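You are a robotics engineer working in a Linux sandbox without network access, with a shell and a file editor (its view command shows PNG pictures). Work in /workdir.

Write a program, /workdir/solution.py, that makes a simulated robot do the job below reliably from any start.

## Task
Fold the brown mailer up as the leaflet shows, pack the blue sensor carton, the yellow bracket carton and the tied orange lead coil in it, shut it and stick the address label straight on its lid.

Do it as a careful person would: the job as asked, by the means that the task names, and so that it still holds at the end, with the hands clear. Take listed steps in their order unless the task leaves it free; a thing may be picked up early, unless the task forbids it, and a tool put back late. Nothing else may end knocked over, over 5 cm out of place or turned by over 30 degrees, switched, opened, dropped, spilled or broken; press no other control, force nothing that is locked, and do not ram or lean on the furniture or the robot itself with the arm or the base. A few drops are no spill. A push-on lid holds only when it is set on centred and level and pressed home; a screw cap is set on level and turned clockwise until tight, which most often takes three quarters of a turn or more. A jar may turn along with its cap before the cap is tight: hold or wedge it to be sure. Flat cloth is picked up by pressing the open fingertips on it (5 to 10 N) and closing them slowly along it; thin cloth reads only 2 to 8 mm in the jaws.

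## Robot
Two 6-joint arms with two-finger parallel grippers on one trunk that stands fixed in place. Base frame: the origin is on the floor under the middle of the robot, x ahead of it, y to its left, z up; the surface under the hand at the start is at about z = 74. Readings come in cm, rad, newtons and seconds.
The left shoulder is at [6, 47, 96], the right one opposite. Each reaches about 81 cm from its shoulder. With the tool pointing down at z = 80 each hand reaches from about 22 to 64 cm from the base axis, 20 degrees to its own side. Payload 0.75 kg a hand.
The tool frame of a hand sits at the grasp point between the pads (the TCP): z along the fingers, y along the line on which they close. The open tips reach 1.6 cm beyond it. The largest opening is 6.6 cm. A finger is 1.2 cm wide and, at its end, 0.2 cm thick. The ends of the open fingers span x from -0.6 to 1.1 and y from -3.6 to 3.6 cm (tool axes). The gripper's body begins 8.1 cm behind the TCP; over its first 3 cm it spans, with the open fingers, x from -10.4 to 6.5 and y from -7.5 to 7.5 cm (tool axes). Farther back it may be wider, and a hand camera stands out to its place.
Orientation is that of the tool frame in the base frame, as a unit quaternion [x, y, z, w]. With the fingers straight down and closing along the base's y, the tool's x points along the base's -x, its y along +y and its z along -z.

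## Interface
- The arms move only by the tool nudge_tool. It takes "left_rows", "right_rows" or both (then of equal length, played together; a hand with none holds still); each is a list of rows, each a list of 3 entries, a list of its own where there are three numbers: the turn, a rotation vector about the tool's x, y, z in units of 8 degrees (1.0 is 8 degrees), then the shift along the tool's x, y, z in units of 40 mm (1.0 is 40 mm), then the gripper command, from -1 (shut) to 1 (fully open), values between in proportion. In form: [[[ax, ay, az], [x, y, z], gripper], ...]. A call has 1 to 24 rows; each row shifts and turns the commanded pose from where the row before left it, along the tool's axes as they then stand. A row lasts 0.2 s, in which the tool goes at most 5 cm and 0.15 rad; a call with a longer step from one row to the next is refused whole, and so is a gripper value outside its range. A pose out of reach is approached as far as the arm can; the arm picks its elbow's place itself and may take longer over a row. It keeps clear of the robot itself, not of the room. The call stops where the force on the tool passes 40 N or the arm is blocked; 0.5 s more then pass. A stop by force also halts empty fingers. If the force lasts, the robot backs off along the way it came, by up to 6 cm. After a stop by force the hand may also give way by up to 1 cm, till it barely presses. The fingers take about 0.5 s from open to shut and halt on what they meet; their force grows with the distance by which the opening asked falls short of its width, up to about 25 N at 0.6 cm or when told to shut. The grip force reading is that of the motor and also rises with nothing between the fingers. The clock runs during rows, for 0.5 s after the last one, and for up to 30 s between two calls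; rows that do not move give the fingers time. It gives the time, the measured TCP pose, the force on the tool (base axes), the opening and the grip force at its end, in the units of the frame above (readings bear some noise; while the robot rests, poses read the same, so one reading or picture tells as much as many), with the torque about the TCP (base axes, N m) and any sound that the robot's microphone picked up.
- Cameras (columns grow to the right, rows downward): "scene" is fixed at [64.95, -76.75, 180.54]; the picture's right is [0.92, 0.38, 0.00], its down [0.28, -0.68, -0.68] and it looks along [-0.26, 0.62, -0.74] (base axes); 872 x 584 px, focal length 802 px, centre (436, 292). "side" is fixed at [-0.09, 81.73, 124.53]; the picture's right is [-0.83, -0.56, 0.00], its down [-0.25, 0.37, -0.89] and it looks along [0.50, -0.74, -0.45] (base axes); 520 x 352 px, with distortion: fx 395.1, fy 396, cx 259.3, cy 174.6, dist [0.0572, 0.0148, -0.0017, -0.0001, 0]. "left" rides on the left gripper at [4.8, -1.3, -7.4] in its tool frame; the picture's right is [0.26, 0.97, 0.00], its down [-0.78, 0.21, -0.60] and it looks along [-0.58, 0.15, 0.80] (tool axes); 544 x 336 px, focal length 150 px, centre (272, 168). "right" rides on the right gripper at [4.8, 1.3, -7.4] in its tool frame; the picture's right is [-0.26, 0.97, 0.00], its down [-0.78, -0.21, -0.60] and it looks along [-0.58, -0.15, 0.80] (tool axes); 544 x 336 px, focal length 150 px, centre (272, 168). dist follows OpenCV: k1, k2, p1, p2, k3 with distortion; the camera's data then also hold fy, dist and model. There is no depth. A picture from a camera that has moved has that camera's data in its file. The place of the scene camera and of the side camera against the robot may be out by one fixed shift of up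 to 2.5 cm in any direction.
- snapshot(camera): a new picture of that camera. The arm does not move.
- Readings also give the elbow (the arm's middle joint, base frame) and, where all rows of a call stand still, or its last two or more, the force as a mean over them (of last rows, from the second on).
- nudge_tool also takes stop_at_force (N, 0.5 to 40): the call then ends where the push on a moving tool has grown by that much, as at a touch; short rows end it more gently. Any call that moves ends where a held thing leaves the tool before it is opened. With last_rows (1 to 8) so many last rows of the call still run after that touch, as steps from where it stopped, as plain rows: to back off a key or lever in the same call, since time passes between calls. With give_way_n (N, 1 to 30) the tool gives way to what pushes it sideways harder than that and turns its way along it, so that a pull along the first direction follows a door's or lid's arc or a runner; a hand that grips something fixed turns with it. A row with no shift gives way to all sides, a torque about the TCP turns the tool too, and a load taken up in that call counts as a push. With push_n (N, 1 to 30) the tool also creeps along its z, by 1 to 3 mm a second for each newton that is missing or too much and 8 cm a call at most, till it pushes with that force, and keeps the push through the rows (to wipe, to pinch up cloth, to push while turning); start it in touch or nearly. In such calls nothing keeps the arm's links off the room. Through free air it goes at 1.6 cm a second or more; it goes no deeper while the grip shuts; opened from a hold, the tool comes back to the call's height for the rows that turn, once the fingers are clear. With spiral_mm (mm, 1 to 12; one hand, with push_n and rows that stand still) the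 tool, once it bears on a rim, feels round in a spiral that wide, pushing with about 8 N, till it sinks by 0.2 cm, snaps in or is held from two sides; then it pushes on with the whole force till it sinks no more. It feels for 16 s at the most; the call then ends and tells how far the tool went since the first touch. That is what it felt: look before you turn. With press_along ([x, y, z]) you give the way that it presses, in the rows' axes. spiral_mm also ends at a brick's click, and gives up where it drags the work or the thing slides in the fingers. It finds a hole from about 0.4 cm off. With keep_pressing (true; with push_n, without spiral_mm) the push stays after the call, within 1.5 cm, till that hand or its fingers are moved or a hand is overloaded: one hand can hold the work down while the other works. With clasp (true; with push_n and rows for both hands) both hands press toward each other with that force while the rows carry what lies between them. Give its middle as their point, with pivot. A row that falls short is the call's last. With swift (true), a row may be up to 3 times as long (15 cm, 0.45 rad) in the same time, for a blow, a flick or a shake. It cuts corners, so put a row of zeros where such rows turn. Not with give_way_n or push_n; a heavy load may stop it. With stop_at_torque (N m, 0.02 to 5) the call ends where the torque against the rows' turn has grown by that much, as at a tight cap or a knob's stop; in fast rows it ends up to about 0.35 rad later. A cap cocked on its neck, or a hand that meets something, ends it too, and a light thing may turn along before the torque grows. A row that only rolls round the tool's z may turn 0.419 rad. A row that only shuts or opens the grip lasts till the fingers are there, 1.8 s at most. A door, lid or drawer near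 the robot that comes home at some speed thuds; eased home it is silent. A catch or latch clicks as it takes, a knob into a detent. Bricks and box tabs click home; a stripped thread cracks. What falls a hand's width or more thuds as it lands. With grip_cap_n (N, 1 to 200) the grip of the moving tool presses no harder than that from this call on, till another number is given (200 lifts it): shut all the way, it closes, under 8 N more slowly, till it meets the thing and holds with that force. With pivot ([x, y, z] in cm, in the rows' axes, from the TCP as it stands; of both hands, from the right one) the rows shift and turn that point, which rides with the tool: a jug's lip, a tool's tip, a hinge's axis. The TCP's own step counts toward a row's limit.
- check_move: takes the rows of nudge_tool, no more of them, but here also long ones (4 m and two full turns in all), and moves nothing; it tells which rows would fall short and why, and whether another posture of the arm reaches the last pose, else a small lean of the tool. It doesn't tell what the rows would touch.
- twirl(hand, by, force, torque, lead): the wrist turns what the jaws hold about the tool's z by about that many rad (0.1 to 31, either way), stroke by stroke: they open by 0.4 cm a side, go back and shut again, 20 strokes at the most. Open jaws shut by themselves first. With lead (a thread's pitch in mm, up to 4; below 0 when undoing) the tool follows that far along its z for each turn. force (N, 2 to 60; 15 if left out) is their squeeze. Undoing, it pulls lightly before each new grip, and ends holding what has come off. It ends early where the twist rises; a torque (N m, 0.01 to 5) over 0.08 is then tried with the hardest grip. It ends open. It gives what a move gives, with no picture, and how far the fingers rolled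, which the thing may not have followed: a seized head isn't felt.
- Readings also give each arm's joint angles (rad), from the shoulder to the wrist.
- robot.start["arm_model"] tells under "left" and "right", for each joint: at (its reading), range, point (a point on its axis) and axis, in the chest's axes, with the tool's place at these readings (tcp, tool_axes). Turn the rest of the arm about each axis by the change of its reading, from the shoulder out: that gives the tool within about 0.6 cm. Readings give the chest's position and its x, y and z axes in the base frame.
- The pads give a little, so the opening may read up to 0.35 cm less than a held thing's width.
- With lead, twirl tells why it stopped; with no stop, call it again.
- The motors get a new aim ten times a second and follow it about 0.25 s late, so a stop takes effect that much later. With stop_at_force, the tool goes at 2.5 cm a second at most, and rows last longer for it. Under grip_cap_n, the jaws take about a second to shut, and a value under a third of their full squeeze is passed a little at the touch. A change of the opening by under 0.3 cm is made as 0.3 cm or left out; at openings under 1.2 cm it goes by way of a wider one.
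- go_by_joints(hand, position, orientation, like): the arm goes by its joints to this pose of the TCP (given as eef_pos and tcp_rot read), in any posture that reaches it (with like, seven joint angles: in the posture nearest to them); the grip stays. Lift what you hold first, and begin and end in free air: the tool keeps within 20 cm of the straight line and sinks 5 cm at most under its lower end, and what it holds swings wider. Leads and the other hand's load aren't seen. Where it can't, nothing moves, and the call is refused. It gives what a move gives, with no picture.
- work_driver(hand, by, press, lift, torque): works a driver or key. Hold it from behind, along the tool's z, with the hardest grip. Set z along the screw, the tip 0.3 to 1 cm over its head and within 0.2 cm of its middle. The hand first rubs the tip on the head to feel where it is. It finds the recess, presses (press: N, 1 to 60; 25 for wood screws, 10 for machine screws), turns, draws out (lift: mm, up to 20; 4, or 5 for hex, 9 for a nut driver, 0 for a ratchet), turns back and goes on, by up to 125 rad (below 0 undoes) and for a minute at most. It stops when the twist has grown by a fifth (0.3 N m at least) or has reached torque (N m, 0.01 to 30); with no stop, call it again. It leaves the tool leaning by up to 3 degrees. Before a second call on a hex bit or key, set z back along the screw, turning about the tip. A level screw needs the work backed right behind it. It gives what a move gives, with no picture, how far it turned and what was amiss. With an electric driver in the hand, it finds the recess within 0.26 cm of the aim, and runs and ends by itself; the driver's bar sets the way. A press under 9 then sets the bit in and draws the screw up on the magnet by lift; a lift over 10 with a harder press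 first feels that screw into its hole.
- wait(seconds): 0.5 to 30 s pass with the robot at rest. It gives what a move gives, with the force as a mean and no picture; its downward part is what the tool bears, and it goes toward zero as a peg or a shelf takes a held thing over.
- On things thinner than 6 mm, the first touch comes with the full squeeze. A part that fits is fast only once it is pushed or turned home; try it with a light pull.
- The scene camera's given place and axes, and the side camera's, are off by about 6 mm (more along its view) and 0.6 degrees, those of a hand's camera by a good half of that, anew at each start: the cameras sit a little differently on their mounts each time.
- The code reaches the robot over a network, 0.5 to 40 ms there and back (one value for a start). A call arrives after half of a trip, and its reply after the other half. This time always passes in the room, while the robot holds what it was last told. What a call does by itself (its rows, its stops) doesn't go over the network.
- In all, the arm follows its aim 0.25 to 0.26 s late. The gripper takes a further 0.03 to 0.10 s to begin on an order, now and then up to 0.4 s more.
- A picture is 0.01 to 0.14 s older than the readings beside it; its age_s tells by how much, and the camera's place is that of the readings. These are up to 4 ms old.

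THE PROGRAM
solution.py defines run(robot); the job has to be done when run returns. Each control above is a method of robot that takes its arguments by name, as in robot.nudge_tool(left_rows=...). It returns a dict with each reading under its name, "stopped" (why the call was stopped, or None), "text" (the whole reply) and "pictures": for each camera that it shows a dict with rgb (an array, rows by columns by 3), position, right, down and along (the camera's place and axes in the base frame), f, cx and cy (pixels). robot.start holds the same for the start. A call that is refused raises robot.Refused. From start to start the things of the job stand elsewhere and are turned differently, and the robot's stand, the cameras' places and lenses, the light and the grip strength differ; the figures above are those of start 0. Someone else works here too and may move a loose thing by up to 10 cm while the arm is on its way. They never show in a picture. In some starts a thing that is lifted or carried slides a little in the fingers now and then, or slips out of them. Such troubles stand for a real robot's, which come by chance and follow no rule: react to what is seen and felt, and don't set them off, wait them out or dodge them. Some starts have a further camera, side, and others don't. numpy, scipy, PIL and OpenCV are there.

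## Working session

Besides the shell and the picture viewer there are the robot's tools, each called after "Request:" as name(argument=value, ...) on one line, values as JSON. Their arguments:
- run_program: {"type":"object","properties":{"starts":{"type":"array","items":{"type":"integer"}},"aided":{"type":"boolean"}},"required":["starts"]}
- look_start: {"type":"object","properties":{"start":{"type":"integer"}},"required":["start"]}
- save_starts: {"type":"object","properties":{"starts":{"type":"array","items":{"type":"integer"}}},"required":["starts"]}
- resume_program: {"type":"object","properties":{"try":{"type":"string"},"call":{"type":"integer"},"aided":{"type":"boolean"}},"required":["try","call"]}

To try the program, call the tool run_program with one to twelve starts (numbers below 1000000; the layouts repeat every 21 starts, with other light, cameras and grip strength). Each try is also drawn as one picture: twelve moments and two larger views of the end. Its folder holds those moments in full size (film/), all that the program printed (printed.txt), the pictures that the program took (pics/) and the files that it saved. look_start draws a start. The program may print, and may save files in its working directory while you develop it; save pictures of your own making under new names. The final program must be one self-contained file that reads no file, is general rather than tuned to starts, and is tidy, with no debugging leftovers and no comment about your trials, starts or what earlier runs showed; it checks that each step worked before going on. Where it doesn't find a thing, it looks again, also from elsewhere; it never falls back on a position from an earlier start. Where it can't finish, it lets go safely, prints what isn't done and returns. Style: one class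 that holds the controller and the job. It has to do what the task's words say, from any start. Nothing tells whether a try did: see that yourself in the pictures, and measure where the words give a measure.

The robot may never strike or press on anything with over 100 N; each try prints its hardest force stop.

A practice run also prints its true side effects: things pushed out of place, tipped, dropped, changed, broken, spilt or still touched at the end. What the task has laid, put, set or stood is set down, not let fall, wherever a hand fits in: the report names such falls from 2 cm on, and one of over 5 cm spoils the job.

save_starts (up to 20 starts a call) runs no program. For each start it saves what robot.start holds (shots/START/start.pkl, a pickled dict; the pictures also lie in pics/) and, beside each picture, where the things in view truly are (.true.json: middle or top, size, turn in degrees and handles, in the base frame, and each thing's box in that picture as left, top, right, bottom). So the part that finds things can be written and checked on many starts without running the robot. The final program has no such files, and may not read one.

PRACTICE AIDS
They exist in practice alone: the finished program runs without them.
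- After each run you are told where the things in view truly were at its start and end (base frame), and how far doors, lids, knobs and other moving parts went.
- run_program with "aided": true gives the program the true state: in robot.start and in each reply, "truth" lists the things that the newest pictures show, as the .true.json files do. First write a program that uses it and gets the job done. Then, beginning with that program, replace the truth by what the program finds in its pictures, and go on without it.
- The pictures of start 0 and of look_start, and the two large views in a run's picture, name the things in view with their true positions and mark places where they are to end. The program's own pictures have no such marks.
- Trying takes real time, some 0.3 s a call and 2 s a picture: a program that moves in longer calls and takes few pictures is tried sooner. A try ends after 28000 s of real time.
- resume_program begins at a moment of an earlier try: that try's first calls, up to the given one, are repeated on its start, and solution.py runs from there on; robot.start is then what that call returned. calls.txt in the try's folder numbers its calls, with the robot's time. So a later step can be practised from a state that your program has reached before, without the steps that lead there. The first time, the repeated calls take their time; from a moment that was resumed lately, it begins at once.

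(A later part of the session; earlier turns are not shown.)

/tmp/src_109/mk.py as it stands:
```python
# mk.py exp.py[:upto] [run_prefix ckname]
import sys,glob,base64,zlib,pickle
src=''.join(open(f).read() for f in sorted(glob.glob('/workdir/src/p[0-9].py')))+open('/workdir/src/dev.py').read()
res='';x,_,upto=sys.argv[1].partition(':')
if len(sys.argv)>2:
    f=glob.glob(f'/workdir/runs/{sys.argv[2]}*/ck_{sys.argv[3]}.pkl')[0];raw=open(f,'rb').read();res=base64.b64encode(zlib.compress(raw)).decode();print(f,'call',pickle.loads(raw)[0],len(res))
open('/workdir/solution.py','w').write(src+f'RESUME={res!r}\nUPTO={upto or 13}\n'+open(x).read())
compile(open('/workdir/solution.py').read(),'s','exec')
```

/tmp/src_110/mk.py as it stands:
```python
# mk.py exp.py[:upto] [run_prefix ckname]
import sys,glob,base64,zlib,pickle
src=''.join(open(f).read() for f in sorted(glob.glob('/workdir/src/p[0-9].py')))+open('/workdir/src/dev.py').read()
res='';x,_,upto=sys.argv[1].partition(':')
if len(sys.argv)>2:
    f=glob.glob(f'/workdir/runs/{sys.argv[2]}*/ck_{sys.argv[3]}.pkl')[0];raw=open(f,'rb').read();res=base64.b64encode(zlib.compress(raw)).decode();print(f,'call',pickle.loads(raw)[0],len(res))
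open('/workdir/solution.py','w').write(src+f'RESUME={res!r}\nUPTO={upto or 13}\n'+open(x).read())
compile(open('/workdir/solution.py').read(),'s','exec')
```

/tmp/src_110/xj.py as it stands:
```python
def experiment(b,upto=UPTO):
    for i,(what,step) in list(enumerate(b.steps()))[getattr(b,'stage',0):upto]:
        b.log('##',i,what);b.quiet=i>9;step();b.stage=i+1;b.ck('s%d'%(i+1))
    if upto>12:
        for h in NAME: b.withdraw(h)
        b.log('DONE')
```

```bash
cd /workdir; cat runs/113_start78/log.txt | cut -c1-160; cat src/p3.py
```

```text
## 12 stick the label on
  label [ 33.32 -33.42  81.9 ] -7.9 0.01
  442 label found [[[33.6, -33.0, 81.5], -97.0, 0, [81.5, 81.6]]] F [-1.  2.  0.] gap 6.58 err [-0.2  0.3  0.1]
  best (49, 0)
  attitude 40 0
  label [ 32.91 -32.89  82.01] -8.1 0.01
  457 label pinched [[[33.6, -33.0, 81.5], -97.0, 0, [81.5, 81.6]]] F [1. 0. 2.] gap 0.03 err [0.1 0.  0.2]
 look pic108 l ok 363 0.50 [ 39.5   2.8 -88.6]  front=89(89) back=90(91) lid=91(91) tuck=89 fearL=89 bearL=89 outerL=90(90) ridgeL=80(80) innerL=99(99) wingL=90
== ck label 460 t=776
 look pic109 l ok 364 0.50 [ 39.5   2.8 -88.7]  front=89(89) back=90(91) lid=88(91) tuck=89 fearL=89 bearL=89 outerL=90(90) ridgeL=80(80) innerL=99(99) wingL=90
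  label [40.08  0.25 84.37] 3.3 0.03
  464 label hover [[[39.9, 1.0, 84.4], -87.0, 30, [82.4, 86.4]]] F [ 2. -0.  1.] gap 0.03 err [-0.1  0.1  0.1]
arm [-0.46 -5.9   2.76] 6.518160353037585 [-0.   -0.96 -2.05]
  465 label touch [[[39.9, 1.0, 84.4], -87.0, 30, [82.4, 86.4]]] F [ 3. -1.  1.] gap 0.03 err [ 0.1  0.2 -0. ]
  466 label laid [[[39.9, 1.0, 84.4], -87.0, 30, [82.4, 86.4]]] F [ 3. -0.  2.] gap 0.03 err [0.1 0.2 0. ]
  469 t=798 land l tip [2.5 3.  6.3] err [0.2 0.  0.6] F [-0.  1.  2.] gap 0.0 25.9
  470 label pressed [[[39.9, 1.0, 84.4], -87.0, 30, [82.4, 86.4]]] F [ 3. -0.  2.] gap 0.03 err [ 0.   0.1 -0.1]
== ck pressed 470 t=800
  471 label opened [[[39.9, 1.0, 84.4], -87.0, 30, [82.4, 86.4]]] F [-4.  0. -2.] gap 2.52 err [0.  0.  0.2]
 look pic110 l ok 216 0.25 [ 39.5   2.8 -88.7]  front=89(89) back=90(91) lid=88(91) tuck=89(88) fearL=89 bearL=89 outerL=90(90) ridgeL=80(81) innerL=99(99) wing
  label [40.07  0.59 79.96] -1.3 0.03
  488 label end [[[39.7, 1.3, 79.9], -90.0, 2, [79.7, 80.1]]] F [-1.  1. -0.] gap 6.61 err [-0.   0.3  0.4]
== ck s13 488 t=846
DONE
end t=855 calls 494

    # ------------------------------------------------------------------ basic skills

    def land(self, hand, p, finger=0):
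        """Lower a fingertip from just above p until something bears it."""
        for depth in (.4, .8, 1.2, 1.6):
            self.go(hand, np.subtract(p, depth * UP), finger=finger, step=.4, free=False)
            if self.tip(hand, finger)[2] > p[2] - depth + .2:
                break
        self.rep('land', hand, finger=finger)  #D
        self.settle(hand)

    def hold(self, hand, u, v, frame, gap, force=22.):
        """Pin the card to the bench with the fingertips."""
        self.move({hand: [dict(p=[u, v, max(self.tip(hand)[2], 7)], R=frame, gap=gap), dict(p=[u, v, 2.5]),
                          dict(p=[u, v, 1], step=.8)]})
        self.land(hand, [u, v, CARD])
        self.go(hand, F=-force * UP, rows=2)

    def rise(self, *hands, height=9.):
        """Ease off, and draw the tools back along themselves to that height."""
        ways = {}
        for hand in hands:
            self.settle(hand)
            tip, along = self.tip(hand), self.pose(hand)[1][:, 2]
            ways[hand] = [dict(F=[0, 0, 0], rows=2), dict(p=tip + along * min((height - tip[2]) / min(along[2], -.5), 0))]
        self.move(ways)

    def glide(self, hand, spot, frame, gap):
        """Bring the outer fingertip inward just over the bench until the card's edge at that spot stops it."""
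        out, spot = hand * U, np.array([*spot, 0.])
        way = dict(finger=-hand, gap=gap, R=frame)
        self.move({hand: [dict(way, p=spot + 2.4 * out + 4 * UP), dict(way, p=spot + 2.4 * out + .7 * UP, step=1.2)]})
        self.land(hand, spot + 2.4 * out, -hand)
        spot[2], correction = self.tip(hand, -hand)[2], np.zeros(3)
        for ahead, height in ((1.9, .3), (1.3, .17), (.7, .07), (-.5, .02), (-1.1, .02), (-1.7, .02)):
            goal = spot + ahead * out + height * UP
            self.go(hand, goal + correction, finger=-hand, step=.5, free=False)
            correction += (goal - self.tip(hand, -hand)) * [0, 1, .8]
            self.rep('glide', hand, finger=-hand)  #D
            if ahead < 0 and ((self.tip(hand, -hand) - spot) @ out < .3 or np.linalg.norm(self.felt(hand)) > 24):
                break
        self.settle(hand)
        stopped = self.tip(hand, -hand)
        self.move({hand: [dict(F=-2 * out - 6 * UP, rows=2), dict(F=-8 * out - 3 * UP, rows=2)]}, free=False)
        self.rep('seated', hand, finger=-hand)  #D
        return stopped[2] < spot[2] + .35 and (stopped - self.tip(hand, -hand)) @ out < 1.2

    def poke(self, hand, length, top, force=7.):
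        """Raise a flat flap by its free edge: push toward its crease and carry the edge up by friction."""
        out, hold = hand * U, self.force[-hand] * UP
        hinge = self.tip(hand, -hand) - length * out
        for _ in range(4):
            self.settle(hand)
            arm = self.tip(hand, -hand) - hinge
            now, radius = np.arctan2(arm[2], arm @ out), np.hypot(arm[2], arm @ out)
            self.log('   lever %.0f r %.1f' % (np.degrees(now), radius), self.tip(hand, -hand), self.felt(hand).round())  #D
            if now > top - .2 or radius < length - .9:
                break
            ways = [dict(F=-force * out - 2 * UP, rows=2)] if now < .05 else []
            for angle in np.linspace(now, min(now + .5, top), 6)[1:]:
                ray, round_ = np.cos(angle) * out + np.sin(angle) * UP, np.cos(angle) * UP - np.sin(angle) * out
                ways.append(dict(p=hinge + radius * ray, finger=-hand, F=1.5 * round_ - force * ray))
            self.move({hand: ways, -hand: [dict(F=hold + .6 * force * out, rows=2), dict(rows=len(ways) - 1)]}, free=False)
        self.settle(hand)
        self.move({hand: [dict(F=[0, 0, 0], rows=2), dict(p=hinge + (length + 1.3) * out + 2.5 * UP, finger=-hand, step=1.5)],
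                   -hand: [dict(F=hold, rows=2), dict(rows=2)]}, free=False)
        return hinge

    def from_base(self, way):
        """A way point given in the base frame, in the mailer's frame."""
        axes = self.mailer_frame()[1]
        return {key: self.local(value) if key == 'p' else axes.T @ value if key in 'RF' else value for key, value in way.items()}

    def drag(self, x, y):
        """One stroke: slide and turn the blank toward its working place under a fingertip of each hand, till one slips off."""
        axes, swing = self.mailer_frame()[1], np.clip(wrap(-np.pi / 2 - self.state[PLACE[2]]), -1.1, 1.1)
        pivot, goal = self.world(4 * V), np.array([x + 4, y, BENCH_Z])
        stations = [(pivot, 0), ((pivot + goal) / 2, 0)] + [(goal, angle) for angle in np.linspace(0, swing, 5)]
        paths = np.array([middle + (self.world(DRAG_SPOTS) - pivot) @ spin(UP, angle).T for middle, angle in stations])
        nearest = max(self.bench_edge + 3, 25)
        cost = 5 * np.maximum([nearest, -21] - paths[..., :2].min(0), 0).sum(1) + np.maximum(paths[..., 0].max(0) - 45, 0)
        far = {hand: np.maximum(np.linalg.norm((paths - SHOULDER[hand])[..., :2], axis=2).max(0) - 57, 0) for hand in NAME}
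        chosen = {hand: ((-hand * paths[..., 1]).min(0) - cost - 9 * far[hand] - .1 * np.abs(paths[-1, :, 0] - x)).argmax() for hand in NAME}
        self.log('   spots', *DRAG_SPOTS[list(chosen.values()), :2])  #D
        frames = {hand: axes.T @ tool(180, 6, hand * 105) for hand in NAME}
        self.move({hand: dict(p=DRAG_SPOTS[chosen[hand]] + 8 * UP, R=frames[hand], gap=0) for hand in NAME})
        for hand in NAME:
            self.hold(hand, *DRAG_SPOTS[chosen[hand]][:2], frames[hand], 0, 9)
        for (middle, angle), starts, ends in zip(stations[1:], paths, paths[1:]):
            length, level, ways = np.linalg.norm(ends - starts, axis=1)[list(chosen.values())].max(), {}, {}
            for hand, i in chosen.items():
                level[hand], press = self.tip(hand)[2], np.clip(.7 * (9 - self.felt(hand)[2]) - self.force[hand][2], 7, 22)
                way = self.from_base(dict(p=ends[i] + level[hand] * UP, F=3 * unit(ends[i] - starts[i] + 1e-6) - hand * V - press * UP))
                ways[hand] = [dict(F=way['F']), dict(way, rows=1 + int(length / 1.5))]
            if not self.move(ways, free=False) or any(self.tip(hand)[2] < level[hand] - .12 for hand in NAME):
                self.log('   OFF', *[(self.felt(h).round(), self.tip(h)[2].round(2).item()) for h in NAME])  #D
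                break
        self.rep('dragged', LEFT, RIGHT)  #D
        self.rise(*NAME)
        self.state[PLACE] = [*(middle - spin(UP, angle) @ axes @ (4 * V))[:2], self.state[PLACE[2]] + angle]
        self.expect(shift=.7 + .08 * np.linalg.norm(goal - pivot) + abs(swing), yaw=2 + 5 * abs(swing))

    def inspect(self, hand, target, lean=40., distance=13.):
        self.move({hand: self.gaze(target, distance, inward(hand, lean))})
        return self.look(hand)

    # ------------------------------------------------------------------ walls and ears

    def pinch_ear(self, end):
        """Stand the left ear of the front (-1) or back (+1) wall up and pinch it. The ear's angle, or None."""
        root = -9.
        if self.angle((WALL[end] + ' ear', LEFT)) < 14:
            if not self.glide(LEFT, (-14, end * 7.9), inward(LEFT, 20), 3.5):
                return None
            root = self.poke(LEFT, 5, .92)[0]
        else:
            self.go(LEFT, [-17, end * 7.9, 3], inward(LEFT, 42), gap=3.5, finger=1)
        lean, pitch = (12, -35) if end > 0 else (2, 45)
        under = [dict(p=[root - out, end * 7.9, z], R=inward(LEFT, tilt, pitch=t * pitch), finger=1)
                 for out, z, tilt, t in ((6, .55, 42, 0), (4.4, .55, 42, 0), (3.2, 1.1, 42, 0), (2, 2, 25, 0),
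                                         (1, 2.6, lean + 4, .2), (.2 + 2.8 * np.tan(np.radians(lean)), 2.8, lean, 1))]
        self.move({LEFT: under + [dict(gap=0, finger=1, rows=4), dict(rows=2)]}, step=1, free=False)
        self.rep('pinch', LEFT)  #D
        self.peek('pinched')  #D
        self.settle(LEFT)
        return 90 - lean if self.opening(LEFT) > .08 else None

    def crank_wall(self, end, ear, x, y):
        """Fold a wall over onto the floor by its pinched ear, so that it springs back upright; halfway, slide to x, y."""
        hinge, root = np.array([0, end * 5.65, CARD / 2]), np.array([-9, 0, CARD / 2])
        tip, frame, holder = self.tip(LEFT), self.pose(LEFT)[1], inward(RIGHT, 15, 90)

        def bent(angle, back=0., **way):
            own, wall = turn(V, np.interp(angle, *EAR_PATH[end]) - ear), turn(U, end * angle)
            point = hinge + wall @ (root + own @ (tip - back * frame[:, 2] - root) - hinge) + .2 * UP
            return dict(way, p=point, R=wall @ own @ frame)

        def over(angle, up=0., out=0., **way):
            return dict(way, p=hinge + turn(U, angle) @ [2, 4.9, -CARD / 2] + up * UP + out * U)

        def crank(first, last):
            self.move({LEFT: [bent(a) for a in np.linspace(first, last, 1 + abs(last - first) // 5)[1:]] + [dict(rows=2)]}, free=False)

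        self.rise(RIGHT, height=5)
        self.hold(RIGHT, 18.5, -1, holder, 0, 9)
        crank(0, 60)
        slide = self.local([x, y, BENCH_Z])
        if np.linalg.norm(slide) > .5:
            self.move({LEFT: dict(p=bent(60)['p'] + slide), RIGHT: dict(p=self.tip(RIGHT) + slide, F=2.5 * unit(slide) - 8 * UP)},
                      step=1.2, free=False)
            self.go(RIGHT, F=-10 * UP)
        self.state[PLACE[:2]] = x, y
        if end < 0:
            crank(60, 165)
            self.last = self.robot.wait(seconds=20)
            self.peek('dwelt')  #D
            crank(165, 100)
        else:
            crank(60, 140)
            self.rise(RIGHT, height=10)
            self.move({RIGHT: [over(138, 8, 15, R=inward(RIGHT, 25)), over(138, 6), over(138, 1, step=1.5)]})
            self.move({RIGHT: [over(a, F=(135 - a) * UP, rows=3) for a in (145, 150, 155, 161)],
                       LEFT: [bent(a, rows=3) for a in (145, 150, 155, 161)]}, free=False)
            self.last = self.robot.wait(seconds=12)
            self.peek('dwelt')  #D
            self.move({RIGHT: over(135, F=[0, 0, 0], rows=6), LEFT: bent(138, rows=6)}, free=False)
            self.move({RIGHT: [over(138, 7), over(138, 8, 16)]})
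            self.hold(RIGHT, 18.5, -1, holder, 0, 10)
            crank(138, 88)
        self.move({LEFT: [dict(gap=2.5, rows=3), bent(94 - 6 * end, 8)]}, free=False)

    def fold_ear(self, hand, end):
        """Push an ear in round its upright crease, far enough that it springs back to nearly square."""
        wall = turn(U, end * self.angle(WALL[end]))

        def beside(radius, angle, height):
            a = np.radians(angle)
            return end * 5.65 * V + wall @ [hand * (9 + radius * np.cos(a)), end * height, radius * np.sin(a)] + CARD / 2 * UP

        frame = inward(hand, 52, -105, 168 if end > 0 else 180)
        self.move({hand: [dict(p=[hand * 16.5, end * 11.5, 7.5], R=frame, gap=0), dict(p=beside(7, -58, 2.6), step=2)]})
        arc = [beside(*way) for way in ((5.8, -70, 2.1), (3.9, -55, 1.9), (3.7, -15, 1.8), (3.7, 15, 2.2), (3.8, 40, 2.7), (3.9, 65, 3.1),
                                        (4, 90, 3), (4.1, 112, 2.6), (4.2, 132, 2.2), (4.3, 146, 1.9))]
        self.move({hand: [dict(p=p, rows=4 if 0 < i < 6 else 2) for i, p in enumerate(arc)]}, free=False)
        self.last = self.robot.wait(seconds=4)
        self.peek('ear')  #D
        self.move({hand: [dict(p=beside(4, 115, 1.8)), dict(p=beside(4, 60, 1.8)), dict(p=[hand * 17, end * 3, 5])]}, step=2, free=False)

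    def pinch_front(self, hand):
        """Take the front wall from above, to hold the mailer by it. True if there is card in the jaws."""
        v = self.on_panel('front', 0, -9)[1]
        self.move({hand: [dict(p=[hand * 8, v, 10], R=inward(hand, 15, 180), gap=4, F=[0, 0, 0]), dict(p=[hand * 6, v, 7]),
                          dict(p=[hand * 5, v, 3.2], step=1)]})
        self.move({hand: [dict(gap=0, rows=3), dict(rows=2)]}, free=False)
        self.settle(hand)
        self.go(hand, F=-16 * UP, rows=2, free=False)
        self.rep('front pinch', hand)  #D
        return .08 < self.opening(hand) < .5

    def slide(self, hand, x, y):
        """Slide the mailer by its pinched front wall to that place, square to the robot."""
        self.settle(hand)
        tip = self.tip(hand)
        self.go(hand, F=[0, 0, 0], rows=2, free=False)
        self.state[PLACE] = x, y, -np.pi / 2
        self.move({hand: [dict(p=tip + .2 * UP, R=inward(hand, 15, 180, pitch=2), step=1), dict(p=tip, F=-16 * UP, rows=2)]}, free=False)

    def let_go(self, hand, gap=3.5, height=12.):
        self.settle(hand)
        self.move({hand: [dict(F=[0, 0, 0], rows=2), dict(gap=gap, rows=3)]}, free=False)
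        self.rise(hand, height=height)

    @staticmethod
    def roll_ways(hand, path, **more):
        return [dict(p=[hand * u, np.interp(pitch, (24, 30), (-.6, .7)), z], R=inward(hand, lean, pitch=pitch), gap=gap, finger=hand, **more)
                for u, z, lean, gap, pitch in path]

    def get_under(self, hand, pivot):
        """Tip the mailer about its far edge by the pinched front wall, and put a fingertip under the raised flap."""
        self.settle(-hand)
        entry, tip, frame = self.roll_ways(hand, ROLL_ENTRY), self.tip(-hand), self.pose(-hand)[1]
        edge, most = -hand * pivot * U, 290 / (pivot + 21)

        def tipped(part):
            roll = turn(V, -hand * most * part)
            return dict(p=edge + roll @ (tip - edge) + .3 * part * UP, R=roll @ frame, F=[0, 0, 0])

        self.move({hand: entry[:2]}, step=2)
        self.move({-hand: [tipped(part) for part in (0, .3, .6, .85, 1)]}, free=False)
        self.move({hand: entry[2:4]}, step=1)
        self.peek('under')  #D
        self.move({-hand: [tipped(part) for part in (.7, .4, .15, 0)] + [dict(F=-16 * UP - 2 * V, rows=2)],
                   hand: [dict(entry[4], rows=4), dict(rows=2)]}, free=False)

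    def squeeze_wall(self, hand):
        """Close the jaws on the foot of the rolled wall, rising so that its tabs ride over the floor. Its thickness."""
        for attempt in range(3):
            ways = self.roll_ways(hand, [(u, z + .3 * attempt * i, *rest) for i, (u, z, *rest) in enumerate(ROLL_SQUEEZE)], rows=2)
            self.move({hand: ways}, free=False)
            self.rep('squeezed', hand)  #D
            self.peek()  #D
            if self.opening(hand) < 1.2:
                break
            self.move({hand: [dict(gap=3.7, finger=-hand, rows=2), *self.roll_ways(hand, ROLL_OVER[-1:])]}, step=1, free=False)
        return self.opening(hand)

    def draw_wall(self, hand, push):
        """Push the squeezed inner wall outward, against the other hand's hold, and draw it down by friction."""
        self.settle(hand)
        inner, hold = self.tip(hand, hand), self.force[-hand]
        self.move({hand: [dict(p=inner, finger=hand, gap=1.5, F=push * hand * U, rows=3), dict(rows=1),
                          dict(p=[*inner[:2], .9], finger=hand, F=push * (hand * U - .7 * UP), rows=5), dict(rows=2)],
                   -hand: [dict(F=hold - .6 * push * hand * U, rows=3), dict(rows=8)]}, free=False)
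        self.rep('drawn', hand)  #D
        self.peek()  #D
        self.settle(hand)
        self.move({hand: dict(F=2 * hand * U, rows=3), -hand: dict(F=hold, rows=3)}, free=False)

    def press_ridge(self, hand, u):
        """Press on the top of a rolled wall that stands at u."""
        self.move({hand: [dict(p=[u, .7, 2.5], gap=2.2, F=[0, 0, 0], rows=2), dict(p=[u, .7, 7.6], step=1.3), dict(gap=0, rows=3),
                          dict(p=[u, .7, 6], step=.6), dict(F=-18 * UP, rows=3), dict(rows=3)]}, free=False)
        self.rep('ridge', hand)  #D
        self.peek()  #D

    def roll_wall(self, hand, path):
        """Roll a side flap over the ears, and work it down until its tabs click into their slots. Its thickness."""
        self.move({hand: self.roll_ways(hand, path)}, step=1, free=False)
        self.peek('rolled')  #D
        thickness, u = self.squeeze_wall(hand), self.tip(hand)[0]
        if .6 < thickness < 1.2 and not self.clicks:
            self.draw_wall(hand, 11)
            if not self.clicks:
                self.move({hand: [dict(p=[u, .7, 2.2], F=[0, 0, 0], rows=3), dict(gap=0, rows=3), dict(rows=1)]}, free=False)
                self.draw_wall(hand, 13)
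            if not self.clicks:
                self.press_ridge(hand, u - .15 * hand)
        self.let_go(hand, gap=4.5)
        return thickness
```

```bash
cd /workdir/src; python3 mk.py xj.py; python3 t13.py "range(21)" 2>&1 | cut -c1-200; rm -rf /tmp/src_114; cp -r /workdir/src /tmp/src_114
```

```text
0 21.0 62 o[42 48] drag drag drag b[40  8] y[41  3] o[38 -2] (55, 0)
1 19.5 64 b[41 48] o[52 48] y[45 58] drag b[40  8] y[41  3] o[38 -2] (55, 15)
2 17.5 64 y[39 49] b[41 60] o[33 66] drag b[40  8] y[41  3] o[38 -2] (37, 0)
3 21.5 63 b[44 48] y[34 48] o[46 58] drag drag b[40  8] y[41  3] o[38 -2] (43, 8)
4 19.5 66 o[42 48] b[33 54] y[42 59] drag drag b[40  8] y[41  3] o[38 -2] (31, 15)
5 26.5 72 y[44 48] o[34 48] drag drag b[40  8] y[41  3] o[38 -2] (55, 15)
6 19.0 68 o[39 48] b[43 58] y[33 56] drag b[40  8] y[41  3] o[38 -2] (43, 15)
7 22.5 68 b[45 48] y[35 48] o[47 58] drag b[40  8] y[41  3] o[38 -2] (55, 0)
8 27.5 72 b[39 48] y[39 58] o[48 48] drag drag drag b[40  8] y[41  3] o[38 -2] (55, 8)
9 21.5 64 o[39 48] y[47 55] b[35 58] drag b[40  8] y[41  3] o[38 -2] (55, 0)
10 20.0 66 y[42 48] o[44 58] drag drag drag b[40  8] y[41  3] o[38 -2] (28, -8)
11 22.0 73 y[44 52] o[35 48] drag drag b[40  8] y[41  3] o[38 -2] (55, 0)
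12 27.0 76 b[39 48] y[47 55] o[36 58] drag b[40  8] y[41  3] o[38 -2] (55, 8)
13 17.5 63 y[39 48] b[44 58] drag b[40  8] y[41  3] o[38 -2] (55, -8)
14 18.4 68 o[41 48] y[44 58] drag b[40  8] y[41  3] o[38 -2] (55, 15)
15 18.5 59 b[33 48] y[54 48] drag b[40  8] y[41  3] o[38 -2] (46, 0)
16 21.5 71 o[40 48] y[41 59] b[33 65] drag drag b[40  8] y[41  3] o[38 -2] (55, 0)
17 22.5 67 y[45 48] o[34 48] drag b[40  8] y[41  3] o[38 -2] (55, 8)
18 20.0 67 o[44 48] y[33 48] b[43 58] drag drag b[40  8] y[41  3] o[38 -2] (55, -8)
19 28.0 73 y[40 48] o[43 58] drag drag drag b[40  8] y[41  3] o[38 -2] (55, 0)
20 22.8 66 b[39 48] y[50 48] drag b[40  8] y[41  3] o[38 -2] (34, 8)
```

Request:
run_program(starts=[56,57,58,59,60,61,62,63,64,65], aided=true)

```text
start 56: the program ran to its end; ended at 816 s after 456 calls; force stops 0; side effects: none; picture: runs/114_start56/film.png
truly, at the start (base frame, cm): brown mailer middle [36.5, 6.1, 74.1], turned -99.0 degrees; blue sensor carton middle [53.2, 41.8, 74.9], turned -97.0 degrees; brown mailer inside top [36.9, 6.0, 74.3], turned -99.0 degrees; yellow bracket carton middle [58.0, 26.7, 74.9], turned -71.0 degrees; tied orange lead coil middle [40.7, 35.4, 74.8], turned -57.0 degrees; address label middle [42.0, -38.3, 81.5], turned -86.0 degrees; brown mailer left inner wall middle [39.4, 24.5, 74.1], turned to 0.0 degrees (shut 90.0, open 0.0); brown mailer left wall top middle [38.9, 21.4, 74.1], turned to 0.0 degrees (shut 90.0, open 0.0); brown mailer right front ear middle [26.5, -4.0, 74.1], turned to -0.0 degrees (shut 90.0, open 0.0); brown mailer right outer wall middle [34.7, -6.0, 74.1], turned to -0.0 degrees (shut 90.0, open 0.0); brown mailer right wall top middle [34.2, -9.2, 74.1], turned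 to 0.0 degrees (shut 90.0, open 0.0); brown mailer left outer wall middle [38.4, 18.2, 74.1], turned to -0.0 degrees (shut 90.0, open 0.0); brown mailer front wall middle [28.1, 7.4, 74.1], turned to 0.0 degrees (shut 90.0, open 0.0); brown mailer right inner wall middle [33.7, -12.4, 74.1], turned to 0.0 degrees (shut 90.0, open 0.0); brown mailer left front ear middle [30.0, 18.7, 74.1], turned to -0.0 degrees (shut 90.0, open 0.0); brown mailer right back ear middle [43.1, -6.6, 74.1], turned to 0.0 degrees (shut 90.0, open 0.0)
truly, at the end (base frame, cm): brown mailer middle [39.4, 2.7, 74.1], turned -89.0 degrees; blue sensor carton middle [40.0, 8.3, 75.2], turned -178.0 degrees; brown mailer inside top [39.8, 2.7, 74.3], turned -89.0 degrees; yellow bracket carton middle [41.0, 3.8, 75.2], turned 0.0 degrees; tied orange lead coil middle [38.1, -2.3, 75.1], turned 36.0 degrees; address label middle [39.8, 0.5, 79.9], turned -91.0 degrees; brown mailer left wall top middle [39.2, 11.7, 80.0], turned to 82.1 degrees (shut 90.0, open 0.0); brown mailer right wall top middle [39.7, -6.3, 79.9], turned to 94.8 degrees (shut 90.0, open 0.0); brown mailer left front ear middle [36.1, 11.7, 76.9], turned to 89.5 degrees (shut 90.0, open 0.0); brown mailer right front ear middle [36.5, -6.4, 76.9], turned to 89.5 degrees (shut 90.0, open 0.0); brown mailer left outer wall middle [39.2, 12.1, 77.1], turned to 89.6 degrees (shut 90.0, open 0.0); brown mailer right outer wall middle [39.7, -6.6, 77.1], turned to 89.6 degrees (shut 90.0, open 0.0); brown mailer left lid wing middle [39.3, 11.0, 77.6], turned to 88.9 degrees (shut 90.0, open 0.0); brown mailer left inner wall middle [39.2, 11.4, 77.2], turned to 97.2 degrees (shut 90.0, open 0.0); brown mailer right lid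 wing middle [39.7, -5.5, 77.6], turned to 87.9 degrees (shut 90.0, open 0.0); brown mailer right inner wall middle [39.6, -6.0, 77.0], turned to 85.4 degrees (shut 90.0, open 0.0)
truly, parts that move: brown mailer left inner wall turns from 90 (shut) to 0 (open) degrees: 0 at the start, 0 to 109.8 on the way, 97.2 at the end; brown mailer left wall top turns from 90 (shut) to 0 (open) degrees: 0 at the start, -0.5 to 98.9 on the way, 82.1 at the end; brown mailer right front ear turns from 90 (shut) to 0 (open) degrees: -0 at the start, -27.6 to 152.5 on the way, 89.5 at the end; brown mailer right outer wall turns from 90 (shut) to 0 (open) degrees: -0 at the start, -3.4 to 90.4 on the way, 89.6 at the end; brown mailer right wall top turns from 90 (shut) to 0 (open) degrees: 0 at the start, -0.2 to 99.3 on the way, 94.8 at the end; brown mailer left outer wall turns from 90 (shut) to 0 (open) degrees: -0 at the start, -0.3 to 90.4 on the way, 89.6 at the end; brown mailer front wall turns from 90 (shut) to 0 (open) degrees: 0 at the start, 0 to 90.2 on the way, 89.3 at the end; brown mailer right inner wall turns from 90 (shut) to 0 (open) degrees: 0 at the start, 0 to 107.7 on the way, 85.4 at the end

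start 57: the program ran to its end; ended at 813 s after 469 calls; force stops 0; side effects: none; picture: runs/114_start57/film.png
truly, at the start (base frame, cm): brown mailer middle [31.0, 4.3, 74.1], turned -69.0 degrees; blue sensor carton middle [32.7, 34.2, 74.9], turned -121.0 degrees; brown mailer inside top [31.4, 4.5, 74.3], turned -69.0 degrees; yellow bracket carton middle [51.8, 28.0, 74.9], turned 145.0 degrees; tied orange lead coil middle [43.7, 48.5, 74.8], turned 16.0 degrees; address label middle [33.6, -33.0, 81.5], turned -97.0 degrees; brown mailer front wall middle [23.0, 1.2, 74.1], turned to 0.0 degrees (shut 90.0, open 0.0); brown mailer right outer wall middle [35.4, -7.1, 74.1], turned to -0.0 degrees (shut 90.0, open 0.0); brown mailer right front ear middle [27.3, -9.4, 74.1], turned to -0.0 degrees (shut 90.0, open 0.0); brown mailer back wall middle [39.0, 7.5, 74.1], turned to -0.0 degrees (shut 90.0, open 0.0); brown mailer right wall top middle [36.6, -10.1, 74.1], turned to 0.0 degrees (shut 90.0, open 0.0); brown mailer right back ear middle [43.0, -3.3, 74.1], turned to 0.0 degrees (shut 90.0, open 0.0); brown mailer right inner wall middle [37.8, -13.0, 74.1], turned to 0.0 degrees (shut 90.0, open 0.0); brown mailer left front ear middle [19.0, 12.0, 74.1], turned to -0.0 degrees (shut 90.0, open 0.0); brown mailer left outer wall middle [26.5, 15.8, 74.1], turned to -0.0 degrees (shut 90.0, open 0.0); brown mailer left back ear middle [34.7, 18.1, 74.1], turned to 0.0 degrees (shut 90.0, open 0.0)
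truly, at the end (base frame, cm): brown mailer middle [40.5, 2.9, 74.1], turned -88.0 degrees; blue sensor carton middle [41.2, 8.7, 75.2], turned 2.0 degrees; brown mailer inside top [40.9, 3.0, 74.3], turned -88.0 degrees; yellow bracket carton middle [42.1, 4.0, 75.2], turned -177.0 degrees; tied orange lead coil middle [39.4, -1.9, 75.1], turned -33.0 degrees; address label middle [40.9, 0.4, 79.9], turned -90.0 degrees; label feeder middle [37.9, -33.5, 77.7], turned -97.0 degrees; brown mailer right wall top middle [40.8, -6.1, 79.9], turned to 94.8 degrees (shut 90.0, open 0.0); brown mailer left wall top middle [40.2, 12.0, 80.0], turned to 81.0 degrees (shut 90.0, open 0.0); brown mailer right front ear middle [37.6, -6.2, 76.9], turned to 89.5 degrees (shut 90.0, open 0.0); brown mailer right outer wall middle [40.8, -6.4, 77.1], turned to 89.6 degrees (shut 90.0, open 0.0); brown mailer right lid wing middle [40.8, -5.3, 77.6], turned to 87.8 degrees (shut 90.0, open 0.0); brown mailer right inner wall middle [40.8, -5.7, 77.0], turned to 85.5 degrees (shut 90.0, open 0.0); brown mailer left front ear middle [37.0, 11.8, 76.9], turned to 89.5 degrees (shut 90.0, open 0.0); brown mailer left outer wall middle [40.2, 12.3, 77.1], turned to 89.6 degrees (shut 90.0, open 0.0); brown mailer left inner wall middle [40.2, 11.6, 77.2], turned to 98.2 degrees (shut 90.0, open 0.0)
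truly, parts that move: brown mailer front wall turns from 90 (shut) to 0 (open) degrees: 0 at the start, 0 to 90.1 on the way, 89.3 at the end; brown mailer right outer wall turns from 90 (shut) to 0 (open) degrees: -0 at the start, -3.4 to 90.4 on the way, 89.6 at the end; brown mailer right front ear turns from 90 (shut) to 0 (open) degrees: -0 at the start, -27.1 to 148.7 on the way, 89.5 at the end; brown mailer back wall turns from 90 (shut) to 0 (open) degrees: -0 at the start, -0 to 160.5 on the way, 91.1 at the end; brown mailer right wall top turns from 90 (shut) to 0 (open) degrees: 0 at the start, -0.3 to 98.9 on the way, 94.8 at the end; brown mailer right back ear turns from 90 (shut) to 0 (open) degrees: 0 at the start, -72.6 to 147.1 on the way, 89.5 at the end; brown mailer right inner wall turns from 90 (shut) to 0 (open) degrees: 0 at the start, 0 to 107.1 on the way, 85.5 at the end; brown mailer left front ear turns from 90 (shut) to 0 (open) degrees: -0 at the start, -36 to 155.3 on the way, 89.5 at the end

start 58: the program ran to its end; ended at 839 s after 488 calls; force stops 0; side effects: none; picture: runs/114_start58/film.png
truly, at the start (base frame, cm): brown mailer middle [38.9, -1.1, 74.1], turned -164.0 degrees; blue sensor carton middle [40.3, 22.1, 74.9], turned 158.0 degrees; brown mailer inside top [39.0, -1.5, 74.3], turned -164.0 degrees; yellow bracket carton middle [55.7, 27.4, 74.9], turned 52.0 degrees; tied orange lead coil middle [71.6, 29.4, 74.8], turned -39.0 degrees; address label middle [38.4, -39.5, 81.5], turned -104.0 degrees; brown mailer back wall middle [41.2, -9.3, 74.1], turned to -0.0 degrees (shut 90.0, open 0.0); brown mailer right back ear middle [30.1, -12.3, 74.1], turned to 0.0 degrees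 (shut 90.0, open 0.0); brown mailer right outer wall middle [27.1, -4.4, 74.1], turned to -0.0 degrees (shut 90.0, open 0.0); brown mailer right wall top middle [24.0, -5.3, 74.1], turned to -0.0 degrees (shut 90.0, open 0.0); brown mailer right lid wing middle [33.6, -20.3, 74.1], turned to 0.0 degrees (shut 90.0, open 0.0); brown mailer lid middle [43.5, -17.4, 74.1], turned to -0.0 degrees (shut 90.0, open 0.0); brown mailer right inner wall middle [20.9, -6.2, 74.1], turned to -0.0 degrees (shut 90.0, open 0.0); brown mailer right front ear middle [25.5, 3.9, 74.1], turned to -0.0 degrees (shut 90.0, open 0.0); brown mailer front wall middle [36.5, 7.1, 74.1], turned to 0.0 degrees (shut 90.0, open 0.0); brown mailer left back ear middle [52.2, -6.0, 74.1], turned to 0.0 degrees (shut 90.0, open 0.0)
truly, at the end (base frame, cm): brown mailer middle [38.9, 2.2, 74.1], turned -90.0 degrees; blue sensor carton middle [39.6, 7.7, 75.2], turned 180.0 degrees; brown mailer inside top [39.3, 2.2, 74.3], turned -90.0 degrees; yellow bracket carton middle [40.7, 2.9, 75.2], turned -179.0 degrees; tied orange lead coil middle [37.7, -3.3, 75.1], turned -37.0 degrees; address label middle [39.1, 0.2, 79.9], turned -91.0 degrees; brown mailer right wall top middle [39.0, -6.9, 79.9], turned to 94.8 degrees (shut 90.0, open 0.0); brown mailer left wall top middle [38.9, 11.2, 80.0], turned to 81.1 degrees (shut 90.0, open 0.0); brown mailer right front ear middle [35.8, -6.9, 76.9], turned to 89.5 degrees (shut 90.0, open 0.0); brown mailer right outer wall middle [39.0, -7.2, 77.1], turned to 89.6 degrees (shut 90.0, open 0.0); brown mailer right lid wing middle [39.1, -6.1, 77.6], turned to 88.4 degrees (shut 90.0, open 0.0); brown mailer right inner wall middle [39.0,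 -6.5, 77.0], turned to 85.0 degrees (shut 90.0, open 0.0); brown mailer left front ear middle [35.7, 11.1, 76.9], turned to 89.5 degrees (shut 90.0, open 0.0); brown mailer left outer wall middle [38.9, 11.5, 77.1], turned to 89.6 degrees (shut 90.0, open 0.0); brown mailer right back ear middle [42.1, -6.8, 76.9], turned to 89.5 degrees (shut 90.0, open 0.0); brown mailer left inner wall middle [38.9, 10.8, 77.2], turned to 98.1 degrees (shut 90.0, open 0.0)
truly, parts that move: brown mailer back wall turns from 90 (shut) to 0 (open) degrees: -0 at the start, -0.1 to 161.4 on the way, 91 at the end; brown mailer right back ear turns from 90 (shut) to 0 (open) degrees: 0 at the start, -75.4 to 148.1 on the way, 89.5 at the end; brown mailer right outer wall turns from 90 (shut) to 0 (open) degrees: -0 at the start, -8.1 to 90.4 on the way, 89.6 at the end; brown mailer right wall top turns from 90 (shut) to 0 (open) degrees: -0 at the start, -0.3 to 99.4 on the way, 94.8 at the end; brown mailer right lid wing turns from 90 (shut) to 0 (open) degrees: 0 at the start, -0.2 to 97.4 on the way, 88.4 at the end; brown mailer lid turns from 90 (shut) to 0 (open) degrees: -0 at the start, -0.8 to 91.4 on the way, 91.4 at the end; brown mailer right inner wall turns from 90 (shut) to 0 (open) degrees: -0 at the start, -0 to 106.8 on the way, 85 at the end; brown mailer right front ear turns from 90 (shut) to 0 (open) degrees: -0 at the start, -35.4 to 154.6 on the way, 89.5 at the end

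start 59: the program ran to its end; ended at 795 s after 449 calls; force stops 0; side effects: none; picture: runs/114_start59/film.png
truly, at the start (base frame, cm): brown mailer middle [34.4, 3.7, 74.1], turned -70.0 degrees; blue sensor carton middle [29.4, 38.1, 74.9], turned 10.0 degrees; brown mailer inside top [34.8, 3.9, 74.3], turned -70.0 degrees; yellow bracket carton middle [45.1, 34.3, 74.9], turned 33.0 degrees; tied orange lead coil middle [55.9, 27.4, 74.8], turned -127.0 degrees; address label middle [49.5, -32.8, 81.5], turned -90.0 degrees; brown mailer right front ear middle [30.5, -10.0, 74.1], turned to -0.0 degrees (shut 90.0, open 0.0); brown mailer front wall middle [26.4, 0.8, 74.1], turned to 0.0 degrees (shut 90.0, open 0.0); brown mailer right outer wall middle [38.7, -7.8, 74.1], turned to -0.0 degrees (shut 90.0, open 0.0); brown mailer right wall top middle [39.8, -10.8, 74.1], turned to 0.0 degrees (shut 90.0, open 0.0); brown mailer right inner wall middle [40.9, -13.8, 74.1], turned to 0.0 degrees (shut 90.0, open 0.0); brown mailer right back ear middle [46.3, -4.1, 74.1], turned to 0.0 degrees (shut 90.0, open 0.0); brown mailer left front ear middle [22.5, 11.6, 74.1], turned to -0.0 degrees (shut 90.0, open 0.0); brown mailer left lid wing middle [46.8, 19.3, 74.1], turned to 0.0 degrees (shut 90.0, open 0.0); brown mailer back wall middle [42.4, 6.7, 74.1], turned to -0.0 degrees (shut 90.0, open 0.0); brown mailer left back ear middle [38.3, 17.4, 74.1], turned to 0.0 degrees (shut 90.0, open 0.0)
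truly, at the end (base frame, cm): brown mailer middle [40.6, 3.3, 74.1], turned -86.0 degrees; blue sensor carton middle [41.0, 8.8, 75.2], turned -175.0 degrees; brown mailer inside top [41.0, 3.4, 74.3], turned -86.0 degrees; yellow bracket carton middle [42.3, 4.2, 75.2], turned 3.0 degrees; tied orange lead coil middle [39.6, -2.2, 75.1], turned -46.0 degrees; address label middle [40.9, 1.2, 79.9], turned -88.0 degrees; brown mailer left wall top middle [40.0, 12.3, 80.0], turned to 81.1 degrees (shut 90.0, open 0.0); brown mailer right wall top middle [41.2, -5.7, 79.9], turned to 94.6 degrees (shut 90.0, open 0.0); brown mailer left front ear middle [36.8, 12.1, 76.9], turned to 89.5 degrees (shut 90.0, open 0.0); brown mailer left outer wall middle [40.0, 12.7, 77.1], turned to 89.6 degrees (shut 90.0, open 0.0); brown mailer right front ear middle [38.0, -5.9, 76.9], turned to 89.5 degrees (shut 90.0, open 0.0); brown mailer left inner wall middle [40.0, 12.0, 77.2], turned to 98.1 degrees (shut 90.0, open 0.0); brown mailer left lid wing middle [40.1, 11.6, 77.6], turned to 88.9 degrees (shut 90.0, open 0.0); brown mailer right outer wall middle [41.2, -6.0, 77.1], turned to 89.5 degrees (shut 90.0, open 0.0); brown mailer right lid wing middle [41.2, -4.9, 77.6], turned to 88.9 degrees (shut 90.0, open 0.0); brown mailer right inner wall middle [41.1, -5.3, 77.0], turned to 84.7 degrees (shut 90.0, open 0.0)
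truly, parts that move: brown mailer right front ear turns from 90 (shut) to 0 (open) degrees: -0 at the start, -36.2 to 149.6 on the way, 89.5 at the end; brown mailer front wall turns from 90 (shut) to 0 (open) degrees: 0 at the start, 0 to 150.3 on the way, 89.4 at the end; brown mailer right outer wall turns from 90 (shut) to 0 (open) degrees: -0 at the start, -7.1 to 90.4 on the way, 89.5 at the end; brown mailer right wall top turns from 90 (shut) to 0 (open) degrees: 0 at the start, -0.3 to 99.2 on the way, 94.6 at the end; brown mailer right inner wall turns from 90 (shut) to 0 (open) degrees: 0 at the start, 0 to 109.9 on the way, 84.7 at the end; brown mailer right back ear turns from 90 (shut) to 0 (open) degrees: 0 at the start, -75 to 148.6 on the way, 89.5 at the end; brown mailer left front ear turns from 90 (shut) to 0 (open) degrees: -0 at the start, -42.6 to 150.2 on the way, 89.5 at the end; brown mailer left lid wing turns from 90 (shut) to 0 (open) degrees: 0 at the start, 0 to 92.3 on the way, 88.9 at the end

start 60: the program ran to its end; ended at 868 s after 513 calls; force stops 3, the hardest at 48 N; side effects: none; picture: runs/114_start60/film.png
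truly, at the start (base frame, cm): brown mailer middle [41.3, 7.2, 74.1], turned -176.0 degrees; blue sensor carton middle [42.3, 23.9, 74.9], turned 162.0 degrees; brown mailer inside top [41.4, 6.8, 74.3], turned -176.0 degrees; yellow bracket carton middle [27.0, 25.9, 74.9], turned -61.0 degrees; tied orange lead coil middle [44.5, 36.7, 74.8], turned -89.0 degrees; address label middle [36.6, -39.4, 81.5], turned -57.0 degrees; brown mailer right back ear middle [30.4, -2.0, 74.1], turned to 0.0 degrees (shut 90.0, open 0.0); brown mailer back wall middle [41.9, -1.4, 74.1], turned to -0.0 degrees (shut 90.0, open 0.0); brown mailer right lid wing middle [32.2, -10.5, 74.1], turned to 0.0 degrees (shut 90.0, open 0.0); brown mailer lid middle [42.5, -9.7, 74.1], turned to -0.0 degrees (shut 90.0, open 0.0); brown mailer right outer wall middle [29.1, 6.3, 74.1], turned to -0.0 degrees (shut 90.0, open 0.0); brown mailer right wall top middle [25.9, 6.1, 74.1], turned to -0.0 degrees (shut 90.0, open 0.0); brown mailer right inner wall middle [22.7, 5.9, 74.1], turned to -0.0 degrees (shut 90.0, open 0.0); brown mailer tuck flap middle [43.0, -17.7, 74.1], turned to -0.0 degrees (shut 90.0, open 0.0); brown mailer left back ear middle [53.3, -0.4, 74.1], turned to 0.0 degrees (shut 90.0, open 0.0); brown mailer left lid wing middle [52.8, -9.1, 74.1], turned to 0.0 degrees (shut 90.0, open 0.0)
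truly, at the end (base frame, cm): brown mailer middle [38.3, 2.3, 74.1], turned -90.0 degrees; blue sensor carton middle [38.7, 7.8, 75.2], turned 178.0 degrees; brown mailer inside top [38.7, 2.3, 74.3], turned -90.0 degrees; yellow bracket carton middle [39.7, 3.1, 75.2], turned -178.0 degrees; tied orange lead coil middle [37.0, -3.1, 75.1], turned -24.0 degrees; address label middle [38.1, 0.4, 79.9], turned -91.0 degrees; brown mailer right wall top middle [38.3, -6.7, 79.9], turned to 94.7 degrees (shut 90.0, open 0.0); label feeder middle [41.3, -35.1, 77.7], turned -57.0 degrees; brown mailer left wall top middle [38.3, 11.3, 80.0], turned to 80.7 degrees (shut 90.0, open 0.0); brown mailer right outer wall middle [38.3, -7.1, 77.1], turned to 89.6 degrees (shut 90.0, open 0.0); brown mailer right front ear middle [35.1, -6.7, 76.9], turned to 89.5 degrees (shut 90.0, open 0.0); brown mailer right lid wing middle [38.4, -6.0, 77.6], turned to 88.0 degrees (shut 90.0, open 0.0); brown mailer right inner wall middle [38.3, -6.4, 77.0], turned to 85.4 degrees (shut 90.0, open 0.0); brown mailer right back ear middle [41.4, -6.7, 76.9], turned to 89.5 degrees (shut 90.0, open 0.0); brown mailer left outer wall middle [38.3, 11.6, 77.1], turned to 89.6 degrees (shut 90.0, open 0.0); brown mailer left front ear middle [35.1, 11.3, 76.9], turned to 89.5 degrees (shut 90.0, open 0.0)
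truly, parts that move: brown mailer right back ear turns from 90 (shut) to 0 (open) degrees: 0 at the start, -71.9 to 141.4 on the way, 89.5 at the end; brown mailer back wall turns from 90 (shut) to 0 (open) degrees: -0 at the start, -0 to 160.3 on the way, 91.1 at the end; brown mailer right lid wing turns from 90 (shut) to 0 (open) degrees: 0 at the start, -0.1 to 98 on the way, 88 at the end; brown mailer lid turns from 90 (shut) to 0 (open) degrees: -0 at the start, -1.7 to 91.4 on the way, 91.4 at the end; brown mailer right outer wall turns from 90 (shut) to 0 (open) degrees: -0 at the start, -3.6 to 90.4 on the way, 89.6 at the end; brown mailer right wall top turns from 90 (shut) to 0 (open) degrees: -0 at the start, -0.2 to 98.4 on the way, 94.7 at the end; brown mailer right inner wall turns from 90 (shut) to 0 (open) degrees: -0 at the start, -0 to 109.2 on the way, 85.4 at the end; brown mailer tuck flap turns from 90 (shut) to 0 (open) degrees: -0 at the start, -0.3 to 121 on the way, 88.2 at the end

start 61: the program ran to its end; ended at 858 s after 497 calls; force stops 0; side effects: none; picture: runs/114_start61/film.png
truly, at the start (base frame, cm): brown mailer middle [42.2, -5.2, 74.1], turned 49.0 degrees; blue sensor carton middle [68.8, 41.1, 74.9], turned 21.0 degrees; brown mailer inside top [41.9, -4.9, 74.3], turned 49.0 degrees; yellow bracket carton middle [67.5, 26.2, 74.9], turned -79.0 degrees; tied orange lead coil middle [46.2, 22.8, 74.8], turned -129.0 degrees; address label middle [42.8, -34.0, 81.5], turned -102.0 degrees; brown mailer right lid wing middle [36.1, 13.8, 74.1], turned to 0.0 degrees (shut 90.0, open 0.0); brown mailer right back ear middle [43.4, 9.0, 74.1], turned to 0.0 degrees (shut 90.0, open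 0.0); brown mailer lid middle [29.4, 5.9, 74.1], turned to -0.0 degrees (shut 90.0, open 0.0); brown mailer tuck flap middle [23.4, 11.2, 74.1], turned to -0.0 degrees (shut 90.0, open 0.0); brown mailer right inner wall middle [54.4, 8.9, 74.1], turned to 0.0 degrees (shut 90.0, open 0.0); brown mailer left back ear middle [28.3, -8.3, 74.1], turned to 0.0 degrees (shut 90.0, open 0.0); brown mailer right wall top middle [52.4, 6.5, 74.1], turned to 0.0 degrees (shut 90.0, open 0.0); brown mailer right outer wall middle [50.2, 4.1, 74.1], turned to -0.0 degrees (shut 90.0, open 0.0); brown mailer left outer wall middle [34.2, -14.4, 74.1], turned to -0.0 degrees (shut 90.0, open 0.0); brown mailer left wall top middle [32.1, -16.9, 74.1], turned to 0.0 degrees (shut 90.0, open 0.0)
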